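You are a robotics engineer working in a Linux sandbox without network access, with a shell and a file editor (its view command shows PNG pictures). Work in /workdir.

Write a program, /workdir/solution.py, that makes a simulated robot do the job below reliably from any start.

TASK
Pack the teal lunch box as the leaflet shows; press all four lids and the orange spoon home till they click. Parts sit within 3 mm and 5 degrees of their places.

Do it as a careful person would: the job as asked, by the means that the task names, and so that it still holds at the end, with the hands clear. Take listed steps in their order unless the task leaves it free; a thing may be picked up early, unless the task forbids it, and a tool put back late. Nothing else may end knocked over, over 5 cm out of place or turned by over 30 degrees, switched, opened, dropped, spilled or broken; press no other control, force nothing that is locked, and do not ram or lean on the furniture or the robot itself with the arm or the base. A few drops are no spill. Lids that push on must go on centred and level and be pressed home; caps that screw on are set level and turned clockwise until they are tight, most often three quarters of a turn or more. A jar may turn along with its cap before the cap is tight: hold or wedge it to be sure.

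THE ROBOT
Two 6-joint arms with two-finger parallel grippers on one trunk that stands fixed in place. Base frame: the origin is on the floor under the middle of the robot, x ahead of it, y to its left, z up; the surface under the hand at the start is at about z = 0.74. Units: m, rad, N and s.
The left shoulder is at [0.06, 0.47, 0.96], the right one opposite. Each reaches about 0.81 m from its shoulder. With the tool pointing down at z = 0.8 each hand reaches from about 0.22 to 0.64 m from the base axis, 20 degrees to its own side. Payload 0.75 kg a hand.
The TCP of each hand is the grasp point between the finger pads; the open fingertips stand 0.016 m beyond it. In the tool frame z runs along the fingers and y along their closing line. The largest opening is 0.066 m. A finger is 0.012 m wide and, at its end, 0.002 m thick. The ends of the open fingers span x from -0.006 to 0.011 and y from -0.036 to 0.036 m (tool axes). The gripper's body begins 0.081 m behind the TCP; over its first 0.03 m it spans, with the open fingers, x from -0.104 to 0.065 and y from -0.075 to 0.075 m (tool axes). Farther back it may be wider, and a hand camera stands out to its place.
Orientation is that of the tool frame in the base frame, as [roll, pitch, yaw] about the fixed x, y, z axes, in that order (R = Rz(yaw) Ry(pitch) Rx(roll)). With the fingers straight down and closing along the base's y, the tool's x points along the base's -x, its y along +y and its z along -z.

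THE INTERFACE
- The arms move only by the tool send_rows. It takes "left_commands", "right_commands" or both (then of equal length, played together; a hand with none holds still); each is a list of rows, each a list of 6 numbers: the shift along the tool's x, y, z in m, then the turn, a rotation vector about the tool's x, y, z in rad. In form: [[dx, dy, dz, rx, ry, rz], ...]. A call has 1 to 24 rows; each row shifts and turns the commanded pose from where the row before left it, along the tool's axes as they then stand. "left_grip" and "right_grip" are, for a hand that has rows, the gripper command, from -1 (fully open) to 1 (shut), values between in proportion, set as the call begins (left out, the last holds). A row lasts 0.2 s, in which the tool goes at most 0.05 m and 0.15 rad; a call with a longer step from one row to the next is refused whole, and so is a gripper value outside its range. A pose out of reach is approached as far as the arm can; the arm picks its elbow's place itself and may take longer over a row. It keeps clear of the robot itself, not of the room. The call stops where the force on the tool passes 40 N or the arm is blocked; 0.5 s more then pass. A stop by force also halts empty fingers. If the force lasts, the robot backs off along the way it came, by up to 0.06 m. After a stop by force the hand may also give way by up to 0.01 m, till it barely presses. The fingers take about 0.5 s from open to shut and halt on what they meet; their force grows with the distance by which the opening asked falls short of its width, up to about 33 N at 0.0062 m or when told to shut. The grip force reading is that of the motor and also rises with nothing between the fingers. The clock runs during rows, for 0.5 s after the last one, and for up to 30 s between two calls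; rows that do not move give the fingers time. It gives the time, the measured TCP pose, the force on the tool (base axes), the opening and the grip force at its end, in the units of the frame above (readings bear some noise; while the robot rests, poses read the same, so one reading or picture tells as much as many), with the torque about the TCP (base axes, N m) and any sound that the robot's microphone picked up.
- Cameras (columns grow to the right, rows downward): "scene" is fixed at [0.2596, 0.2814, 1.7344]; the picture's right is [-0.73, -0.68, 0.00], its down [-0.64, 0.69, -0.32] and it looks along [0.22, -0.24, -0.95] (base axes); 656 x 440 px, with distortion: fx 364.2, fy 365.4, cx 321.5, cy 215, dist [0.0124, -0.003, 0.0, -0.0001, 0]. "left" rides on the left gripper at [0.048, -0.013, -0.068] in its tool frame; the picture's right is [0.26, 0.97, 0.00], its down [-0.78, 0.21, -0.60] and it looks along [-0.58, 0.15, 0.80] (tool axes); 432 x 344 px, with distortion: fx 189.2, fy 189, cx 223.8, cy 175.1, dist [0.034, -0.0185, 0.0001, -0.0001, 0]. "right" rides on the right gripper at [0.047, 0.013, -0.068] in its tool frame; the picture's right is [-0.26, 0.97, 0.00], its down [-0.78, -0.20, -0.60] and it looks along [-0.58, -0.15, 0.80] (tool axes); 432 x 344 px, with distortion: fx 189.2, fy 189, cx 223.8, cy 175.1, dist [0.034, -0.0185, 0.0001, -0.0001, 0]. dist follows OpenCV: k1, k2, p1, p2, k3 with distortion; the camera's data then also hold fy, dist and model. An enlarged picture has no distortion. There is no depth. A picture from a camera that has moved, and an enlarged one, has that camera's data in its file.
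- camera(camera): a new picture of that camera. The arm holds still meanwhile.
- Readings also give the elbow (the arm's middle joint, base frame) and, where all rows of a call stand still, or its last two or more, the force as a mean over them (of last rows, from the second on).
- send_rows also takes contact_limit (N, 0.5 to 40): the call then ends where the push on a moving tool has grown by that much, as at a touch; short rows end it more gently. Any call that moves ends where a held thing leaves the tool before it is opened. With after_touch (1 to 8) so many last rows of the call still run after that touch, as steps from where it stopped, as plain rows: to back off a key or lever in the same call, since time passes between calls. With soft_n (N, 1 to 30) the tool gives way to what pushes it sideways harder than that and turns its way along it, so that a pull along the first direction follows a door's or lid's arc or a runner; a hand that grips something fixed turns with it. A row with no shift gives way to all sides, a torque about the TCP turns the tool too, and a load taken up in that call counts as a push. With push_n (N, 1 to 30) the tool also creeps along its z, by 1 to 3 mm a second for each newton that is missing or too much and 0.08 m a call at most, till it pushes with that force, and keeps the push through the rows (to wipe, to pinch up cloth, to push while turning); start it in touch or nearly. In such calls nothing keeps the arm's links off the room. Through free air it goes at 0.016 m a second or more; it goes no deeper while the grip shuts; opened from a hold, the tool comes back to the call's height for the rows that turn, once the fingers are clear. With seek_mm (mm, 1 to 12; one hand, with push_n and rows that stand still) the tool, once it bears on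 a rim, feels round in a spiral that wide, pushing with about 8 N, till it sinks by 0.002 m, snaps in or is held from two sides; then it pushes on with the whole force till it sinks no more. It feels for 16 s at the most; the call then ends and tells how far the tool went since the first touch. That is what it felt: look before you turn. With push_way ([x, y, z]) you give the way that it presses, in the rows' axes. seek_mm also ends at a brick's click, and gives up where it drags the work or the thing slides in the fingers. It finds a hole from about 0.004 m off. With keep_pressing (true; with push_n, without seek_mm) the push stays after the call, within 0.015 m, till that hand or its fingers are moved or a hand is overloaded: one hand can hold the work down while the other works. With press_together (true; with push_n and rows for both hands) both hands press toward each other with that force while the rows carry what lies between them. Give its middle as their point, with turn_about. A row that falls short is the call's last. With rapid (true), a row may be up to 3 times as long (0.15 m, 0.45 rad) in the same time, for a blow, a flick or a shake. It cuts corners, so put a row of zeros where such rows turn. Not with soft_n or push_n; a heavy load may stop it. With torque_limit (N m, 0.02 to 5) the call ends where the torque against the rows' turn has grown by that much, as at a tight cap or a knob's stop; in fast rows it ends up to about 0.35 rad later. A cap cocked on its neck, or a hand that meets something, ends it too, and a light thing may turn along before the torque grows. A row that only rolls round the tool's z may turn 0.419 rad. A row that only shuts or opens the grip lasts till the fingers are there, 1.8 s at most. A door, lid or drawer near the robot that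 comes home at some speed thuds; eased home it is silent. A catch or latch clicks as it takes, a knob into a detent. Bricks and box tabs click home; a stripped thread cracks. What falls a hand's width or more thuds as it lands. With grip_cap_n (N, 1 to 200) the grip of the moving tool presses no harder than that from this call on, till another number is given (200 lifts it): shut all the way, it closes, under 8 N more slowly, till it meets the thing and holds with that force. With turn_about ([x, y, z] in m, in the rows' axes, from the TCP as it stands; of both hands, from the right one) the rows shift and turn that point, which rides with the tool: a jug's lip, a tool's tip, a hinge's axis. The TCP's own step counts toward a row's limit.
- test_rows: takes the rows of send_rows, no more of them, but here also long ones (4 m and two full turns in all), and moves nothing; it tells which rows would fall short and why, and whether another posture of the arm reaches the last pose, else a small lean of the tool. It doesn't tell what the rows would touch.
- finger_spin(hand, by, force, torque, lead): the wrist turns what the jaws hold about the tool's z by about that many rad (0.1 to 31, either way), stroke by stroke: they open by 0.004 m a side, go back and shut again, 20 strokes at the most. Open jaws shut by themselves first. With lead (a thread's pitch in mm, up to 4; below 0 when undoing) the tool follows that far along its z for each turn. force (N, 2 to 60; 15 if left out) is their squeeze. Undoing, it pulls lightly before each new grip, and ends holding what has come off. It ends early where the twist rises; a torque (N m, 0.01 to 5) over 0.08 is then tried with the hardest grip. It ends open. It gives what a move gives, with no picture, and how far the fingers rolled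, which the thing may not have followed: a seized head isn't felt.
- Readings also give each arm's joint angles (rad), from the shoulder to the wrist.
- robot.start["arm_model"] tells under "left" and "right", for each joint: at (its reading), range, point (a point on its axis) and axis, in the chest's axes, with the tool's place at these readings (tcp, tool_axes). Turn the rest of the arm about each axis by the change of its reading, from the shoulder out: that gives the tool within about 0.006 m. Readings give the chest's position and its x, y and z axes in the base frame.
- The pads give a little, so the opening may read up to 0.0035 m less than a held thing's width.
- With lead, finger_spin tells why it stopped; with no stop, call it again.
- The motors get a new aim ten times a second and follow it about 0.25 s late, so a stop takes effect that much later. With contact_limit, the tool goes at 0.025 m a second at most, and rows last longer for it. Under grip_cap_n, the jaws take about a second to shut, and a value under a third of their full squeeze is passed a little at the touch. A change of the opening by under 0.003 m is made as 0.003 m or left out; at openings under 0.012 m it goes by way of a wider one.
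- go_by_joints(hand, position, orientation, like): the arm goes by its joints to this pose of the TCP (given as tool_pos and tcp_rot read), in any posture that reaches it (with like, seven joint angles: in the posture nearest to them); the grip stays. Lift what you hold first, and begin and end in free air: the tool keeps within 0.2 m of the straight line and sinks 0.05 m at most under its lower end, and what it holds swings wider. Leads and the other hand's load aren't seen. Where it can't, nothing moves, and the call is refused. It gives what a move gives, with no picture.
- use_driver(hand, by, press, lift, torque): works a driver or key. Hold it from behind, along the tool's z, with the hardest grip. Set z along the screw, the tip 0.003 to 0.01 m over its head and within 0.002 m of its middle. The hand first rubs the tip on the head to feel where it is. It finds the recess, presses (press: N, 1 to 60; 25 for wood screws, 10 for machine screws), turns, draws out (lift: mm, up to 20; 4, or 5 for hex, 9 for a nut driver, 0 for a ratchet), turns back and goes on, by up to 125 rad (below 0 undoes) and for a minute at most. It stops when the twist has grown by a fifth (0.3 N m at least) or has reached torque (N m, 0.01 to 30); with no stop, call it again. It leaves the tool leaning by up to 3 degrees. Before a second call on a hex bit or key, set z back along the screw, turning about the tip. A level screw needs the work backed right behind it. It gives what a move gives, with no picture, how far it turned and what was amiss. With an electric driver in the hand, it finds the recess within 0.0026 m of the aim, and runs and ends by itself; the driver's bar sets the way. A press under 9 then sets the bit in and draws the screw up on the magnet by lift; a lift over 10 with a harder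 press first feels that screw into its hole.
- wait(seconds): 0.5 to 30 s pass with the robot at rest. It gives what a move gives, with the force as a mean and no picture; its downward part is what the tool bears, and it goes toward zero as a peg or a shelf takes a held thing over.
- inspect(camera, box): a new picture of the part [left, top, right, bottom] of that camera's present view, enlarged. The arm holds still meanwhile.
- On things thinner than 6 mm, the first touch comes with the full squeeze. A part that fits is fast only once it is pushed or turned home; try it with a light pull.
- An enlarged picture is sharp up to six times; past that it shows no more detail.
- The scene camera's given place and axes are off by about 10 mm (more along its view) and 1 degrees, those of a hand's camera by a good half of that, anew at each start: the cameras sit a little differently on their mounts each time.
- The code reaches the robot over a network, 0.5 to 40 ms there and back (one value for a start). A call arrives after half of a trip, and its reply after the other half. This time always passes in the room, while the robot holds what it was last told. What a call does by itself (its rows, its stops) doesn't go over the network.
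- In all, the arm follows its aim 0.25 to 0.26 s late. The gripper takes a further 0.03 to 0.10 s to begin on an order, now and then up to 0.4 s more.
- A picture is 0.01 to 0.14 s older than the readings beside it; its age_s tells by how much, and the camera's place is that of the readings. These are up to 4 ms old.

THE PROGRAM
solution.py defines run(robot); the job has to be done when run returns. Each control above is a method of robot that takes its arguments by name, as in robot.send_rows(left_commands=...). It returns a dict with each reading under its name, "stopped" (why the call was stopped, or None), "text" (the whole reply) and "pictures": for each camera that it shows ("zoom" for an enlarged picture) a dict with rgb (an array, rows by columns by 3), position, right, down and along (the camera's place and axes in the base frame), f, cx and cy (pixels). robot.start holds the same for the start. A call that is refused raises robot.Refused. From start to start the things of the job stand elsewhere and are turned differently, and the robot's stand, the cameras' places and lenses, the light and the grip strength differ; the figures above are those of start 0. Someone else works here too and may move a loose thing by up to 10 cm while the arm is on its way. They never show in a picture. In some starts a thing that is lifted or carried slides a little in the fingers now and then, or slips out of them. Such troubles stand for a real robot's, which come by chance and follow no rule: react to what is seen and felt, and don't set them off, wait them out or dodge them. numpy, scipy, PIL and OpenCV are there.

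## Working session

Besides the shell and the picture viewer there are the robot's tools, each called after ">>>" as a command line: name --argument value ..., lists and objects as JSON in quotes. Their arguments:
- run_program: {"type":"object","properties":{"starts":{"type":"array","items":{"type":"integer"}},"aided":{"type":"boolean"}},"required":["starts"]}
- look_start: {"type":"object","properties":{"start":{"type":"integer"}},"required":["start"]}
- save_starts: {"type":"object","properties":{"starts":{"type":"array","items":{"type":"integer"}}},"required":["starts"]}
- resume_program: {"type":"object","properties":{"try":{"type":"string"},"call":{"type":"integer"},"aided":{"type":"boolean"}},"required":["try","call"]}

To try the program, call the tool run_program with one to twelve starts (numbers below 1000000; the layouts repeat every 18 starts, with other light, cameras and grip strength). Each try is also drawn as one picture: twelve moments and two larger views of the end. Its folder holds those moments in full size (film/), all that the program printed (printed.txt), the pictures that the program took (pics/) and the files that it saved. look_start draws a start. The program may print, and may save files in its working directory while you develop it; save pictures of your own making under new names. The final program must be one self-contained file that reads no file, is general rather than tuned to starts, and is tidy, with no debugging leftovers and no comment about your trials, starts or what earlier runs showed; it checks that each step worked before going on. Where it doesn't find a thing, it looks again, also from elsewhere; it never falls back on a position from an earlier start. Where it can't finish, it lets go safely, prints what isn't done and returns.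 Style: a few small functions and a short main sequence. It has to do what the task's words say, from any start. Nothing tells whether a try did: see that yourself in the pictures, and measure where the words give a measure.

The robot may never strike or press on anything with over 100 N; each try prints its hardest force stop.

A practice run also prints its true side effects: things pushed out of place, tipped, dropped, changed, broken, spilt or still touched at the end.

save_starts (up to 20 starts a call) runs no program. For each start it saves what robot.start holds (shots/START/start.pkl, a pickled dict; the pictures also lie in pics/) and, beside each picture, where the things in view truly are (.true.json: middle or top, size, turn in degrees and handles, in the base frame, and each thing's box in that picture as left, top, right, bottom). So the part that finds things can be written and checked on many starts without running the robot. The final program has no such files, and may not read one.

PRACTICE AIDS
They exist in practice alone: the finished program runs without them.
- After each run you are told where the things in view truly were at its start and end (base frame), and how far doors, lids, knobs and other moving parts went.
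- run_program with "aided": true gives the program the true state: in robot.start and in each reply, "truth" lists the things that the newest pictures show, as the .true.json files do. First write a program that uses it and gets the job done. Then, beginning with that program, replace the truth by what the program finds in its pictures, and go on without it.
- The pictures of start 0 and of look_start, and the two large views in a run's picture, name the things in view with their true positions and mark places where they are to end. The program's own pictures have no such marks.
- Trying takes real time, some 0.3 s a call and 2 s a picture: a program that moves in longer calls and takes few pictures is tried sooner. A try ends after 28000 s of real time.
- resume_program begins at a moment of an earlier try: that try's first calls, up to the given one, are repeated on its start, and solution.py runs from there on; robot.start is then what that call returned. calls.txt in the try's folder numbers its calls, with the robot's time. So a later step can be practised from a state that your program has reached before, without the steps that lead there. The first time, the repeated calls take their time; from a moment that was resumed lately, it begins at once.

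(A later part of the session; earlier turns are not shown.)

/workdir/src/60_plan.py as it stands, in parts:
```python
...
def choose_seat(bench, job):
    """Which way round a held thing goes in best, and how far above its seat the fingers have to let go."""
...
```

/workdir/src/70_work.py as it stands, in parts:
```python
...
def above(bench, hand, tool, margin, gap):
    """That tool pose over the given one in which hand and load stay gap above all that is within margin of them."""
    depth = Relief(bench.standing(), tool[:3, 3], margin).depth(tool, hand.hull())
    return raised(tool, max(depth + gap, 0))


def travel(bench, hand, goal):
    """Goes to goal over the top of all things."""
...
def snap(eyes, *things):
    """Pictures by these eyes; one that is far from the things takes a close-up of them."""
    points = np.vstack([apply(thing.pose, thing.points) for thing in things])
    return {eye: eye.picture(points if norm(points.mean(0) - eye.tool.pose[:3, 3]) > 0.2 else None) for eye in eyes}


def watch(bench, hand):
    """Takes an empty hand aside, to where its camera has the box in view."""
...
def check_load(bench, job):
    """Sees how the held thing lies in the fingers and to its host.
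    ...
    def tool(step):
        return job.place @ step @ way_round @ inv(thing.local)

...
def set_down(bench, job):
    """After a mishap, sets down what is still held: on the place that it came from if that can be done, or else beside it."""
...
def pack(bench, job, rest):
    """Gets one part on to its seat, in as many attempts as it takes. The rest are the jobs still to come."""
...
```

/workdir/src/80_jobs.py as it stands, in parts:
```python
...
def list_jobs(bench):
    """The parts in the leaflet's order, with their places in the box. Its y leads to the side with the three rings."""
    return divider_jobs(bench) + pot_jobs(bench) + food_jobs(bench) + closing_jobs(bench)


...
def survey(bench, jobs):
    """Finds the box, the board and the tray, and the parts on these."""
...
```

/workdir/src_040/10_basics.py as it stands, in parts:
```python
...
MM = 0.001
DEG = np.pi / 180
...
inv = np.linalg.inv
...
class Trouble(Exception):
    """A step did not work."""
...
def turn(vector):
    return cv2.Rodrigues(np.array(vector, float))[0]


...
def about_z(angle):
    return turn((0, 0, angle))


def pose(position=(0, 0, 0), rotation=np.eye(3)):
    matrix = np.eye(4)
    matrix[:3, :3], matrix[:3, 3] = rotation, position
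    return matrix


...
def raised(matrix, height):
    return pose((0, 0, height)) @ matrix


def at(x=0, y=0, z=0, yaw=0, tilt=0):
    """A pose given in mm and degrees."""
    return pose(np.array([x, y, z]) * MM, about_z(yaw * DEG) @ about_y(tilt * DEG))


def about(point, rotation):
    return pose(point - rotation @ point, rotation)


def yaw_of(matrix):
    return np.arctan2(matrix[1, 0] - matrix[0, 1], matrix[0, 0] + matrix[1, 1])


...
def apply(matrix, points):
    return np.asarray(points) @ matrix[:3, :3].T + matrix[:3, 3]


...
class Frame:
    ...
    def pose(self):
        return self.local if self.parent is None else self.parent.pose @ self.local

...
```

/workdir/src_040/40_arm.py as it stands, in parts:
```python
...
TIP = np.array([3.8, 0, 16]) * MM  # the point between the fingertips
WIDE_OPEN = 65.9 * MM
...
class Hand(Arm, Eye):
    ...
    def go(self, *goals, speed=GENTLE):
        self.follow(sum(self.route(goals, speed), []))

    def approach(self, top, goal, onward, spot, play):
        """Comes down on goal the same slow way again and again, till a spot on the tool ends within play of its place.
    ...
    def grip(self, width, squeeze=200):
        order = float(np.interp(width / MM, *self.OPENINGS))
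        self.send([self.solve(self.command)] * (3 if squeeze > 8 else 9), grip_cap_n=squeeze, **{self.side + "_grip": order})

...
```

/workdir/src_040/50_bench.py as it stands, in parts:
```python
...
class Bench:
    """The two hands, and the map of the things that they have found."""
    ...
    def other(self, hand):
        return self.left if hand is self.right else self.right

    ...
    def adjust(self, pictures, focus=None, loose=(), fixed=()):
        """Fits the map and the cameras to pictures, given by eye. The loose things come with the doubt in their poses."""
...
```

```bash
cd /workdir; sleep 5; cat /tmp/t0.txt; cat src/40_arm.py | sed -n 1,394p
```

```text
136 [  29. -115.] 78 | [ -45 -102] s6.5/0.48 -> [ 45 -56] s1.7/0.09 | [35 34] s0.1/0.38 -> [-55  34] s1.0/0.55 | ok
136 [  64. -120.] 12 | [  35 -168] s1.0/0.56 -> [-55 -86] s0.7/0.61 | [35  4] s0.4/0.22 -> [-55  34] s1.0/0.55 | ok
136 [  38. -112.] 11 | [  35 -169] s3.3/0.51 -> [-55 -86] s0.7/0.61 | [35  4] s0.4/0.22 -> [-55  34] s1.0/0.55 | ok
138 [  58. -128.] -86 | [-35  94] s0.6/0.31 -> [ 55 -61] s1.4/0.07 | [ -35 -151] s0.5/0.39 -> [ 55 -91] s0.5/0.07 | ok
138 [  47. -113.] 25 | [-35  25] s1.2/0.59 -> [ 55 -61] s2.0/0.05 | [ -35 -151] s0.5/0.39 -> [ 55 -91] s0.5/0.07 | ok
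138 [  61. -119.] -33 | [  0 -33] s0.0/0.51 -> [  0 -91] s0.2/0.44 | [35 89] s0.3/0.47 -> [-55 -91] s0.3/0.57 | [35 -1] s0.6/0.25 -> [-55  59] s0.4/0.24 | ok
140 [  42. -101.] 52 | [ -55 -128] s0.4/0.43 -> [35  0] s0.6/0.31 | [-35 -90] s0.3/0.74 -> [ 55 -90] s0.4/0.18 | ok
140 [ 52. -98.] -79 | [  0 -79] s0.1/0.54 -> [ 0 30] s0.1/0.50 | [  35 -150] s0.4/0.56 -> [-55 -90] s0.3/0.60 | [35  0] s1.2/0.28 -> [-55  60] s0.4/0.30 | ok
140 [ 49. -94.] -24 | [  0 -24] s0.0/0.54 -> [ 0 30] s0.1/0.50 | [  35 -150] s0.4/0.56 -> [-55 -90] s0.3/0.60 | [35  0] s1.2/0.28 -> [-55  60] s0.4/0.30 | ok
142 [  47. -113.] 79 | [ -45 -101] s0.4/0.31 -> [45 32] s0.1/0.34 | [-35 122] s0.5/0.46 -> [ 55 -88] s0.1/0.25 | ok
142 [  66. -113.] 91 | [-45 -89] s1.0/0.24 -> [45 32] s0.1/0.34 | [-35 122] s0.5/0.46 -> [ 55 -88] s0.1/0.25 | ok
142 [  65. -107.] 40 | [ 0 40] s0.2/0.39 -> [ 0 62] s0.2/0.62 | [-45  62] s0.3/0.57 -> [45 32] s0.2/0.32 | [-35 122] s0.5/0.46 -> [ 55 -88] s0.1/0.25 | ok
144 [  43. -108.] 73 | [ -55 -107] s0.3/0.37 -> [35  2] s1.1/0.26 | [ 35 -88] s0.1/0.43 -> [-55  62] s0.4/0.39 | ok
144 [  36. -123.] 23 | [-55  23] s2.9/0.34 -> [35  2] s1.1/0.26 | [ 35 -88] s0.1/0.43 -> [-55  62] s0.4/0.39 | ok
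144 [  36. -123.] -85 | [  0 -85] s0.1/0.52 -> [  0 -88] s0.1/0.40 | [-55 -88] s1.2/0.38 -> [35  2] s1.1/0.26 | [ 35 -88] s0.1/0.43 -> [-55  62] s0.4/0.39 | ok
146 [  44. -102.] -77 | [  0 -77] s0.1/0.49 -> [  0 -89] s0.2/0.47 | [-45 -89] s0.3/0.46 -> [45  1] s0.7/0.17 | [-35 -89] s0.3/0.74 -> [ 55 -89] s0.1/0.22 | ok
146 [  60. -127.] 85 | [-35  85] s0.5/0.38 -> [ 55 -59] s0.9/0.10 | [ -35 -149] s0.5/0.43 -> [ 55 -89] s0.1/0.22 | ok
146 [  57. -117.] 11 | [ -35 -169] s0.5/0.38 -> [ 55 -59] s0.9/0.10 | [ -35 -149] s0.5/0.43 -> [ 55 -89] s0.1/0.22 | ok


# ---------------------------------------------------------------- arms and hands

FAST, GENTLE, SLOW = 0.2, 0.06, 0.025  # m/s
TIP = np.array([3.8, 0, 16]) * MM  # the point between the fingertips
WIDE_OPEN = 65.9 * MM
ARM_JOINTS = np.array([1, 1, 1, 0, 0, 0])
WRIST_BAND = 0.009  # the wrist moves in jerks of about this size
UNFIT = 40  # a plan that costs this much can't be carried out


class Link:
    """The robot's controls, with a count of the clicks that it has heard."""

    def __init__(self, robot):
        self.robot, self.start, self.clicks = robot, robot.start, 0

    def call(self, control, **arguments):
        try:
            reply = getattr(self.robot, control)(**arguments)
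        except self.robot.Refused as refusal:
            raise Trouble(f"the robot refused: {refusal}") from refusal
        self.clicks += any(sound in str(reply.get("heard")) for sound in ("snap", "click"))
        return reply


class Arm:
    """Kinematics of one arm, and moves that allow for the sag and the friction of its joints. Poses are as read."""

    STIFFNESS = np.array([43, 230, 180, 12, 60, 10])
    SAG = np.array([0, 46, 19, 100, 90, 0]) * 1e-3  # how far the weight turns each joint, for each metre of its lever
    FRICTION = np.array([4.7, 0, 9.5, 5, 4.5, 5]) * 1e-3  # how far each joint trails its aim; the shoulder by a share of its sag
    TRIM = np.array([14, 22, 36, 16, 16, 16]) * 1e-3  # how much may be learnt on top of these

    def __init__(self, robot, side):
        self.robot, self.side, self.sign = robot, side, 1 if side == "right" else -1
        model = robot.start["arm_model"][side]
        shoulder, elbow, wrist = np.array(model["point"])[[1, 3, 5]]
        self.shoulder = shoulder + robot.start["chest position"]
        self.upper, self.fore, self.length = norm(elbow - shoulder), norm(wrist - elbow), norm(model["tcp"] - wrist)
        self.bend = np.arctan2(norm((elbow - shoulder)[:2]), (elbow - shoulder)[2]) - model["at"][1]
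        self.limits = np.delete(model["range"], 2, axis=0).T
        self.trim = np.zeros((2, 6))
        self.note(robot.start)
        self.command = self.read

    def note(self, reply):
        """Takes the joint angles from both kinds of reading."""
        joints = np.delete(reply[self.side + "_joint angles"], 2)
        tool = pose(reply[self.side + "_tool_pos"], Rotation.from_euler("xyz", reply[self.side + "_tcp_rot"]).as_matrix())
        weights = np.repeat([3, 0.6], 3)
        slopes = self.jacobian(joints) * weights[:, None]
        self.q = joints + np.linalg.solve(slopes.T @ slopes + np.eye(6), slopes.T @ (weights * offset(self.forward(joints), tool)))
        self.read, self.width = self.forward(self.q), reply[self.side + "_grip_width"]

    def forward(self, q):
        base = about_z(self.sign * q[0])
        upper, fore = base @ about_y(q[1] + self.bend), base @ about_y(q[1] + q[2])
        tool = fore @ about_z(self.sign * q[3]) @ about_y(q[4]) @ about_z(self.sign * q[5])
        return pose(self.shoulder + self.upper * upper[:, 2] + self.fore * fore[:, 2] + self.length * tool[:, 2], tool)

    def jacobian(self, q, spot=(0, 0, 0)):
        """How a spot on the tool shifts and turns with each joint."""
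        here, *near = (self.forward(q + step) @ pose(spot) for step in 1e-5 * np.eye(7, 6, -1))
        return np.array([offset(here, there) for there in near]).T / 1e-5

    def solve(self, tool):
        """Joint angles for a tool pose, with the arm stretched toward it if it is too far."""
        to_wrist = tool[:3, 3] - self.length * tool[:3, 2] - self.shoulder
        heading, distance = np.arctan2(to_wrist[1], to_wrist[0]), norm(to_wrist)
        slope = np.arctan2(norm(to_wrist[:2]), to_wrist[2])
        upper, fore = (np.arccos(min((a * a + distance ** 2 - b * b) / (2 * a * distance), 1))
                       for a, b in ((self.upper, self.fore), (self.fore, self.upper)))
        m = (about_z(heading) @ about_y(slope + fore)).T @ tool[:3, :3]
        return np.array([self.sign * heading, slope - upper - self.bend, upper + fore + self.bend,
                         self.sign * np.arctan2(m[1, 2], m[0, 2]), np.arccos(min(m[2, 2], 1)),
                         self.sign * np.arctan2(m[2, 1], -m[2, 0])])

    def slack(self, q):
        """How far the joints stay from their ends, from a stretched arm and from a straight wrist."""
        return min((q - self.limits[0]).min(), (self.limits[1] - q).min(), (q[2] - self.bend - 0.12) / 2, q[4] - 0.15)

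    def nearest(self, tool, bend=-np.inf):
        """Joint angles for a tool pose, which is drawn in as far as it is out of reach and raised till the wrist has a bend."""
        inward = pose(0.002 * (self.shoulder - tool[:3, 3]) * (1, 1, 0))
        for _ in range(150):
            q = self.solve(tool)
            too_far = q[1] > self.limits[1, 1] - 0.015 or q[2] < self.bend + 0.14
            if not too_far and q[4] * np.cos(q[3]) > bend:
                break
            tool = inward @ tool if too_far else raised(tool, 2 * MM)
        return q

    def way(self, start, goal, speed):
        """Joint angles, row by row, for a straight way on which the tool turns about the vertical as its wrist allows."""
        shift, change = goal[:3, 3] - start[:3, 3], goal[:3, :3] @ start[:3, :3].T
        short, bend = yaw_of(change), min(0.35, *(q[4] * np.cos(q[3]) for q in map(self.nearest, (start, goal)))) - 0.03
        tilt, ways = Rotation.from_matrix(about_z(-short) @ change).as_rotvec(), []
        for spin in (short, short - np.copysign(2 * np.pi, short))[:1 + (abs(short) > 0.05)]:
            count = int(max(norm(shift), 0.3 * (abs(spin) + norm(tilt))) / (0.2 * speed)) + 1
            steps = np.r_[0.5, np.ones(count - 1), 0.5] if speed > SLOW else np.ones(count)
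            ways.append([self.nearest(pose(start[:3, 3] + s * shift, about_z(s * spin) @ turn(s * tilt) @ start[:3, :3]), bend)
                         for s in np.cumsum(steps) / count])
        return min(ways, key=lambda way: np.abs(np.diff([self.solve(start)] + way, axis=0)).sum())

    def send(self, aims, **options):
        """Commands these joint angles, row by row."""
        rows = []
        for aim in aims:
            step = offset(self.command, self.forward(np.clip(aim, self.limits[0] + 0.004, self.limits[1] - 0.004)))
            parts = int(max(norm(step[:3]) / 0.049, norm(step[3:]) / 0.148)) + 1
            for _ in range(parts):
                rows.append((step.reshape(2, 3) @ self.command[:3, :3] / parts).ravel().tolist())
                self.command = moved(self.command, step / parts)
        for first in range(0, len(rows), 24):
            reply = self.robot.call("send_rows", **{self.side + "_commands": rows[first:first + 24]}, **options)
            self.note(reply)
            if reply["stopped"] or "out of reach" in reply["text"]:
                self.restart()
                raise Trouble(f"the {self.side} arm fell short: {reply['stopped'] or 'out of reach'}")

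    def restart(self):
        """Commands a known pose that keeps the tool where it is, with the arm in its usual posture: the sum of many rows drifts."""
        q, self.command = self.solve(self.read), self.read
        aim = self.forward(np.clip(q + self.leads(q).mean(0), self.limits[0] + 0.01, self.limits[1] - 0.01))
        goal = {"position": aim[:3, 3].tolist(), "orientation": Rotation.from_matrix(aim[:3, :3]).as_euler("xyz").tolist()}
        with suppress(Trouble):
            self.note(self.robot.call("go_by_joints", hand=self.side, like=np.insert(q, 2, 0).tolist(), **goal))
            self.command = aim

    def leads(self, q):
        """By how much its aim has to lead each joint against weight and friction: as it falls, and as it rises."""
        sag = self.SAG * self.jacobian(q, (-0.01, 0, -0.1))[2]
        return sag + np.outer((-1, 1), self.FRICTION + (0, 0.6 * abs(sag[1]), 0, 0, 0, 0)) + self.trim

    def aims(self, way):
        """For each step of a way, aims that lead the joints by what they need to turn in that sense; and the last senses.

        Where the shoulder or the elbow turns back in a slow move, its friction is first taken up gently.
        """
        steps, aim, last, sense = [], self.solve(self.command), self.q, np.zeros(6)
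        for q in way:
            step = (q - last) * (np.abs(q - last) > 0.001)
            sense = np.where(step != 0, np.sign(step), sense)
            lead = np.choose(sense > 0, self.leads(q))
            slack = np.where(sense != 0, last + lead - aim, 0)
            gently = np.abs(slack[1:3]).max() > 0.014 and np.abs(step[:3]).max() < 0.025
            steps.append([aim + share * slack for share in (0.4, 0.75, 1) if gently] + [np.where(sense != 0, q + lead, aim)])
            aim, last = steps[-1][-1], last + step
        return steps, sense

    def steady(self, way, spot, wrist, band):
        """The way of a spot on the tool, with a wrist that keeps its angles while they are within band of the right ones."""
        slopes, steadied = self.jacobian(way[-1], spot)[:3, :3], []
        for q in way:
            wrist = np.clip(wrist, q[3:] - band, q[3:] + band)
            arm, place = q[:3], apply(self.forward(q), spot)
            for _ in range(3):
                arm = arm + np.linalg.solve(slopes, place - apply(self.forward(np.r_[arm, wrist]), spot))
                arm[2] = max(arm[2], self.bend + 0.1)
            steadied.append(np.r_[arm, wrist])
        return np.array(steadied)

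    def swoop(self, top, goal, spot, wrist):
        """Comes down from top to goal with the wrist at these angles, and learns the other joints' leads from how it ends."""
        descent = [self.nearest(top)] + self.way(top, goal, SLOW)
        for _ in range(3):
            wrong = np.abs(wrist - self.q[3:]) > WRIST_BAND
            if wrong.any() or norm((apply(self.read, spot) - apply(top, spot))[:2]) > 4 * MM:
                way = self.way(self.read, top, GENTLE)
                way.append(self.steady(descent[:1], spot, np.where(wrong, wrist, self.q[3:]), np.inf)[0])
                self.follow(np.vstack([self.steady(way[:-1], spot, self.q[3:], 0.06), way[-1]]), learn=np.r_[0, 0, 0, wrong])
        ascent, descent = (self.steady(way, spot, self.q[3:], np.inf) for way in (self.way(self.read, top, GENTLE), descent))
        way = np.vstack([ascent, descent[[0, 0, 0]], descent])
        if abs(descent[-1, 0] - self.q[0]) < 0.0006:
            way[:, 0] = self.q[0]
        else:
            way[len(ascent):, 0] = descent[-1, 0]
            way[len(ascent):len(ascent) + 3, 0] -= (0.014, 0.014, 0.007)
        self.follow(way, learn=ARM_JOINTS)

    def follow(self, way, learn=0):
        """Goes along a way. The joints to learn adapt their leads to how they end."""
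        steps, sense = self.aims(way)
        self.send(sum(steps, []) + steps[-1][-1:])
        change = 0.7 * learn * np.clip(way[-1] - self.q, -self.TRIM / 2, self.TRIM / 2) * np.array([sense < 0, sense > 0])
        change[:, 1:3] = change[:, 1:3].sum(0)  # the arm's weight shifts both leads of the shoulder and the elbow alike
        self.trim = np.clip(self.trim + change, -self.TRIM, self.TRIM)

    def relax(self):
        """Takes all strain off the tool where it stands."""
        self.send(np.linspace(self.solve(self.command), self.q + self.leads(self.q).mean(0), 4)[1:])

    def press(self, force, spot):
        """Presses down with a spot on the tool, harder and harder, till something clicks or gives way."""
        lag = -self.jacobian(self.q, spot)[2] / self.STIFFNESS
        start, clicks, height = self.q + self.leads(self.q).mean(0), self.robot.clicks, apply(self.read, spot)[2]
        try:
            for newtons in np.arange(4, force + 1, 4):
                self.send([start + (newtons - 2) * lag, start + newtons * lag])
                if self.robot.clicks > clicks or apply(self.read, spot)[2] < height - 18 * MM:
                    break
        except Trouble:
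            pass  # the robot's own limit on force has ended the push
        self.relax()


class Eye:
    """A camera on a tool, whose pose in the map is in some doubt, from 0 to 1."""

    def mount(self, robot, side, tool):
        self.robot, self.side, self.lens, self.load = robot, side, robot.start["pictures"][side], None
        axes = Rotation.from_matrix(np.transpose([self.lens[key] for key in ("right", "down", "along")])).as_matrix()
        place = pose(self.lens["position"], axes)
        self.tool = tool or Frame(place)
        self.camera = Frame(inv(self.tool.pose) @ place, self.tool)

    def picture(self, points=None):
        """A picture of the whole view, or of the part of it that shows these points."""
        whole = Picture(self.lens, self.camera)
        size, middle = whole.size, whole.size / 2
        if points is not None:
            pixels = np.clip(whole.project(points)[0], 0, size)
            size = size * np.clip(((np.ptp(pixels, axis=0) + 10 + 24 * self.doubt) / size).max(), 0.25, 1)
            middle = np.clip((pixels.min(0) + pixels.max(0)) / 2, size / 2, whole.size - size / 2)
        box = np.round(np.r_[middle - size / 2, middle + size / 2]).astype(int).tolist()
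        return Picture(self.robot.call("inspect", camera=self.side, box=box)["pictures"]["zoom"], self.camera)


class Overhead(Eye):
    """The fixed camera above the table."""

    def __init__(self, robot):
        self.mount(robot, "scene", None)
        self.doubt, self.fingers = 1, []

    def spread(self):
        return spread(4, 4, 12, 0.25, 0.25, 0.8) * (0.2 + self.doubt)

    def trust(self, doubt):
        self.doubt = doubt


class Hand(Arm, Eye):
    """An arm with its gripper and camera. Poses are those of the map: the bias is what the readings lack."""

    OPENINGS = (0, 4, 15.8, 33.1, 50, 65.9), (1, 0.9, 0.5, 0, -0.5, -1)
    CAMERA_SIDES = np.array([(60, 25, -90), (60, -25, -90)]) * MM
    PLATFORM_EDGE = np.array([0.177, 0, 0.855])  # the camera stays ahead of it or above it

    def __init__(self, robot, side):
        self.memories, self.tool = [(np.eye(4), np.zeros(6), 1.0)], Frame(np.eye(4))  # readings with their bias and its doubt
        self.fingers, self.palm = [Body("finger", finger_shape(way)) for way in (1, -1)], Body("palm", palm_shape())
        self.parts = self.fingers + [self.palm]
        self.edges = [np.vstack([piece.edges(spacing) for piece in part.pieces])
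                      for part, spacing in zip(self.parts, (4 * MM, 4 * MM, 12 * MM))]
        for part in self.parts:
            part.parent = self.tool
        self.forearm = Body("forearm", forearm_shape())
        super().__init__(robot, side)
        self.mount(robot, side, self.tool)

    def note(self, reply):
        super().note(reply)
        self.bias, self.doubt = self.recall(self.read)
        self.tool.local = moved(self.read, self.bias)
        for finger, way in zip(self.fingers, (1, -1)):
            finger.local = pose((0, way * self.width / 2, 0))
        axes = about_z(self.sign * self.q[0]) @ about_y(self.q[1] + self.q[2] + np.pi)
        self.forearm.local = pose(apply(self.tool.pose, (0, 0, -self.length)), axes)

    def recall(self, tool):
        """The bias that was seen nearest to a tool pose, and the doubt in it."""
        readings, biases, doubts = map(np.array, zip(*self.memories))
        doubts += 4 * norm((readings - tool)[:, :3, 3], axis=1) + 0.5 * norm((readings - tool)[:, :3, :3], axis=(1, 2))
        return biases[doubts.argmin()], min(doubts.min(), 1)

    def spread(self):
        """How far off the tool's pose may be."""
        return spread(8, 8, 8, 1.8, 1.8, 1.8) * (0.12 + self.doubt)

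    def trust(self, doubt):
        """Takes the tool's fitted pose as true, with some doubt left. What was seen before counts for less."""
        self.bias, self.doubt = offset(self.read, self.tool.local), doubt
        self.memories = [(read, bias, max(old, 0.4, doubt) + 0.002) for read, bias, old in self.memories]
        self.memories.append((self.read, self.bias, doubt))

    def reading(self, tool):
        return moved(tool, -self.recall(moved(tool, -self.bias))[0])

    def hull(self, width=None):
        """Points all over the gripper and its load, in the tool's axes."""
        half = (0, (self.width if width is None else width) / 2, 0)
        parts = [self.edges[0] + half, self.edges[1] - half, self.edges[2]]
        if self.load and width is None:
            parts += [apply(self.load.local, piece.edges(4 * MM)) for piece in self.load.pieces if piece.planes is not None]
        return np.vstack(parts)

    def strain(self, tools, fine=True):
        """What it costs to take each of these tool poses: little, unless the arm is stretched, the wrist straight or wound up,
        or the camera close to the robot's platform. For fine work, a stretched arm counts for more.
        """
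        tools = pose(-self.bias[:3]) @ tools
        to_wrist = tools[..., :3, 3] - self.length * tools[..., :3, 2] - self.shoulder
        distance, span = norm(to_wrist[..., :2], axis=-1), norm(to_wrist, axis=-1)
        roll, lean = ((to_wrist[..., :2] * tools[..., :2, axis]).sum(-1) / distance for axis in (0, 2))
        roll /= norm(tools[..., :2, 0], axis=-1)
        fore = np.arccos(np.minimum((self.fore ** 2 + span ** 2 - self.upper ** 2) / (2 * self.fore * span), 1))
        bend = np.arctan2(-lean, -tools[..., 2, 2]) + np.pi - np.arctan2(distance, to_wrist[..., 2]) - fore
        room = (apply_each(tools, self.CAMERA_SIDES) - self.PLATFORM_EDGE)[..., ::2].max(-1).min(-1)
        excesses = (distance - 0.535) / 0.025, (distance - 0.566) / 0.006 * fine, (0.5 - bend) / 0.1, (0.025 - room) / 0.007
        unfit = (distance > 0.59) | (roll > 0.85) | (bend < 0.2) | (room < 0.004)
        return (np.maximum(excesses, 0) ** 2).sum(0) + 0.3 * (1 + roll) + UNFIT * unfit

    def route(self, goals, speed):
        stops = [self.read] + [self.reading(goal) for goal in goals]
        return [self.way(start, goal, speed) for start, goal in zip(stops, stops[1:])]

    def go(self, *goals, speed=GENTLE):
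        self.follow(sum(self.route(goals, speed), []))

    def approach(self, top, goal, onward, spot, play):
        """Comes down on goal the same slow way again and again, till a spot on the tool ends within play of its place.

        The wrist is already set for the onward pose, so that it need not move on the way there.
        """
        for _ in range(4):
            self.swoop(self.reading(top), self.reading(goal), spot, self.nearest(self.reading(onward))[3:])
            if self.miss(goal, spot) < play:
                break
        if self.miss(goal, spot) > 7 * MM:
            raise BadHold(f"the {self.side} hand does not get to where it should")

    def miss(self, goal, spot):
        """How far a spot on the tool lies from where it would with the tool at goal. Height counts for less."""
        return norm((apply(self.tool.pose, spot) - apply(goal, spot)) * (1, 1, 0.3))

    def lower(self, spot, *goals):
        """Brings a spot on the tool down through the goals in short stages. Tells whether nothing held it up."""
        stages = [stage for way in self.route(goals, SLOW) for stage in np.array_split(way, (len(way) + 1) // 2)]
        still = np.abs(stages[-1][-1] - self.q)[3:].max() < 3.5 * WRIST_BAND
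        way = self.steady(np.vstack(stages), spot, self.q[3:], np.inf if still else 1.5 * WRIST_BAND)
        way[:, 0] = np.where(np.maximum.accumulate(np.abs(way[:, 0] - self.q[0])) < 0.002, self.q[0], way[:, 0])
        steps, slopes, trim = self.aims(way)[0], self.jacobian(way[-1], spot)[:3, :3], np.zeros(3)
        for stage in stages:
            self.send([aim + np.r_[np.linalg.solve(slopes, trim), 0, 0, 0] for _ in stage for aim in steps.pop(0)])
            miss = apply(self.forward(stage[-1]), spot) - apply(self.read, spot)
            if miss[2] < -5 * MM:
                return False
            trim = np.clip(trim + 0.6 * miss, -3 * MM, 3 * MM)
        return True

    def wriggle(self, spot, goal, sway):
        """Takes a spot on the tool a short way down, while the arm's turn and the wrist's bend sway it to and fro."""
        way = self.steady(np.linspace(self.q, self.nearest(self.reading(goal)), 21)[1:], spot, self.q[3:], np.inf)
        swing = np.linalg.solve(self.jacobian(self.q, spot)[:2, [0, 4]], sway[:2])
        way[:, [0, 4]] += np.outer(np.sin(np.arange(1, 21) * np.pi / 4), swing)
        self.follow(way)

    def shift(self, goal, spot):
        """Takes a spot on the tool a short way, with a still wrist."""
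        self.follow(self.steady(self.route([goal], SLOW)[0], spot, self.q[3:], np.inf))

    def holds(self, width):
        return max(width - 5 * MM, 0.9 * MM) < self.width < width + 4 * MM

    def grip(self, width, squeeze=200):
        order = float(np.interp(width / MM, *self.OPENINGS))
        self.send([self.solve(self.command)] * (3 if squeeze > 8 else 9), grip_cap_n=squeeze, **{self.side + "_grip": order})

    def view(self, spot, distance, elevation, aside=0):
        """The tool pose from which the camera sees spot clear of the fingers, drawn toward the shoulder if need be."""
        x, y, _ = spot - self.shoulder
        eye = spot - distance * about_z(np.arctan2(y, x) + aside * DEG) @ about_y(elevation * DEG)[:, 0]
        for _ in range(30):
            x, y, z = spot - eye
            rotation = about_z(np.arctan2(y, x)) @ about_y(np.pi / 2 + np.arctan2(-z, np.hypot(x, y)) + 17 * DEG)
            tool = pose(eye - rotation @ self.camera.local[:3, 3], rotation)
            if self.slack(self.solve(self.reading(tool))) > 0.15:
                break
            eye = eye + 0.04 * (self.shoulder + (0.2, 0, 0.15) - eye)
        return tool

    def find_mount(self):
        """Finds from the empty fingers how the camera sits on the gripper. Tells whether they showed well enough."""
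        picture = self.picture()
        guess, lines = Guess({self.camera: spread(5, 5, 5, 0.4, 0.4, 0.4)}), trace(picture, self.fingers, self.parts, spacing=2)
        shifts, _ = best_shifts([(picture, lines, 1)], grid([15 * MM] * 3, 1.2 * MM), 3)
        self.camera.local = pose(-shifts[0] @ self.tool.pose[:3, :3]) @ self.camera.local
        found = min(match.share for match in fit([picture], self.fingers, self.parts, guess).values()) > 0.55
        if not found:
            guess.undo()
        return found
```

```bash
cd /workdir; cat > dev/e_mishap.py <<'EOF'

def main(R):
    g = globals(); rng = np.random.default_rng(int(abs(R.start['left_tool_pos'][0]) * 1e4 + abs(R.start['right_tool_pos'][1]) * 1e7))
    bench = Bench(R); jobs = list_jobs(bench); survey(bench, jobs)
    real, seen = g['deliver'], {}
    def deliver2(b, job):
        if job not in jobs or not job.soft: return real(b, job)
        n = seen[job] = seen.get(job, 0) + 1; k = jobs.index(job); hand = job.hand
        if k == 11 and n == 1:
            say('FAULT tip ice')
            tip = apply(hand.tool.pose, TIP); s = rng.choice((-1, 1))
            hand.go(about(tip, turn(hand.tool.pose[:3, 0] * s * 33 * DEG)) @ hand.tool.pose)
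            hand.grip(WIDE_OPEN); hand.grip(WIDE_OPEN)
            raise Trouble('slipped (made)')
        if n > 1 + (k == 11): return real(b, job)
        if k in (9, 10) and rng.random() < 0.5:
            off = at(rng.uniform(-3, 3), rng.uniform(-2, 8) * (1 if k == 9 else -0.5), 0, rng.uniform(-3, 3))
            say('FAULT drop', off[:2, 3] / MM, yaw_of(off) / DEG)
            watch(b, b.other(hand))
            hover = job.place @ off @ choose_seat(b, job)[0] @ inv(job.thing.local)
            travel(b, hand, above(b, hand, hover, 25 * MM, 32 * MM)); check_load(b, job)
            goal = above(b, hand, hover, 6 * MM, 6 * MM)
            hand.approach(raised(goal, 12 * MM), goal, goal, apply(job.thing.local, job.thing.middle), 2 * MM)
            hand.grip(WIDE_OPEN)
            raise Trouble('slipped (made)')
        off = {9: at(rng.uniform(-3, 3), rng.uniform(3, 7), 0, rng.uniform(-3, 3)), 10: at(rng.uniform(-3.5, 3.5), -rng.uniform(2, 5), 0, rng.uniform(-3, 3)),
               11: at(rng.choice((-1, 1)) * rng.uniform(3, 5), rng.uniform(-2, 2)), 12: at(*(rng.uniform(3.5, 6) * about_z(rng.uniform(0, 7))[:2, 0]))}[k]
        say('FAULT offset', off[:2, 3] / MM, yaw_of(off) / DEG)
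        real(b, replace(job, seat=job.seat @ off))
    g['deliver'] = deliver2
    todo = jobs[:3] + jobs[9:13]
    for number, job in enumerate(todo):
        R.tag = job.thing.name
        try: pack(bench, job, todo[number + 1:])
        except Trouble as t:
            say('GIVEUP', t)
            if job.hand.load: set_down(bench, job)
    for hand in bench.hands: watch(bench, hand)
    bench.adjust(snap([bench.overhead], bench.box))
EOF
./mk dev/e_mishap.py; cat lg | head -30; cat tr
```

```text
#!/usr/bin/env python3
# lg RUN [from to] [-v]: compact log
import sys,re
a=[x for x in sys.argv[1:] if x[0]!='-']; v='-v' in sys.argv; q='-q' in sys.argv
lo,hi=(int(a[1]),int(a[2])) if len(a)>2 else (16,10**9)
cur=''; out=[]; n=0
def rnd(t): return re.sub(r'\s+',' ',re.sub(r'-?\d+\.\d*',lambda m:('%.1f'%float(m.group())).replace('-0.0','0').replace('.0','') if ':' not in t[max(0,m.start()-1):m.start()] else m.group()[1:],t)).replace('[ ','[').replace(' ]',']')
for l in open(f'/workdir/runs/{a[0]}/log.txt'):
    m=re.match(r'\[(\d+) (\d+) \d+\] (.*)',l)
    if not m:
        if lo<=n<=hi: print(l.rstrip()[:200])
        continue
    n,t=int(m.group(1)),m.group(3).strip()
    w=t.split()
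    if 'stops so far' in t and 'stopped' not in t and 'heard' not in t: continue
    if w[0] in('fetch','deliver','tamp'): cur=''.join(x[:3] for x in w[1:])
    if not lo<=n<=hi or (w[0] in('choose_grip','choose_seat','choose_stand','seek') and '->' not in t): continue
    if q and w[0] in('look','in','swoop','grip','choose_seat','deliver','seek'): continue
    if w[0]=='swoop':
        if not v: continue
    if w[0]=='grip' and not v and w[2]!='0.0': continue
    if w[0]=='look': t=' '.join(x for x in w if ':' not in x or x.startswith(('teal',cur or 'teal')))
    if w[0]=='in' and not v: t=t[t.index('in box'):]; t='   '+re.sub(r'true \[.*?\] yaw \S+ ','',t)
    print(n,rnd(t)[:260])
#!/bin/bash
# tr RUN : troubles of each start
cd /workdir; for d in runs/$1_start*; do echo "== $(basename $d) $(tail -1 $d/log.txt | cut -d']' -f1)] $(grep -E "TROUBLE|Traceback" $d/log.txt | sed -E 's/^\[([0-9]+) [0-9]+ [0-9]+\] TROUBLE/\1/; s/the (left|right) arm was stopped: stopped in row [0-9]+ \((left|right) hand\)://; s/; the commanded.*//' | cut -c1-100 | awk -F': ' '{printf "%s|%s; ", $1, (NF>1?$NF:"")}' | sed -E 's/the (foil burrito|short divider|long divider|lunch box lid|blue ice pack|mandarin|orange spoon|[a-z]+ pot lid|[a-z]+ [a-z]+ pot) //g' | cut -c1-${2:-900})"; done
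```

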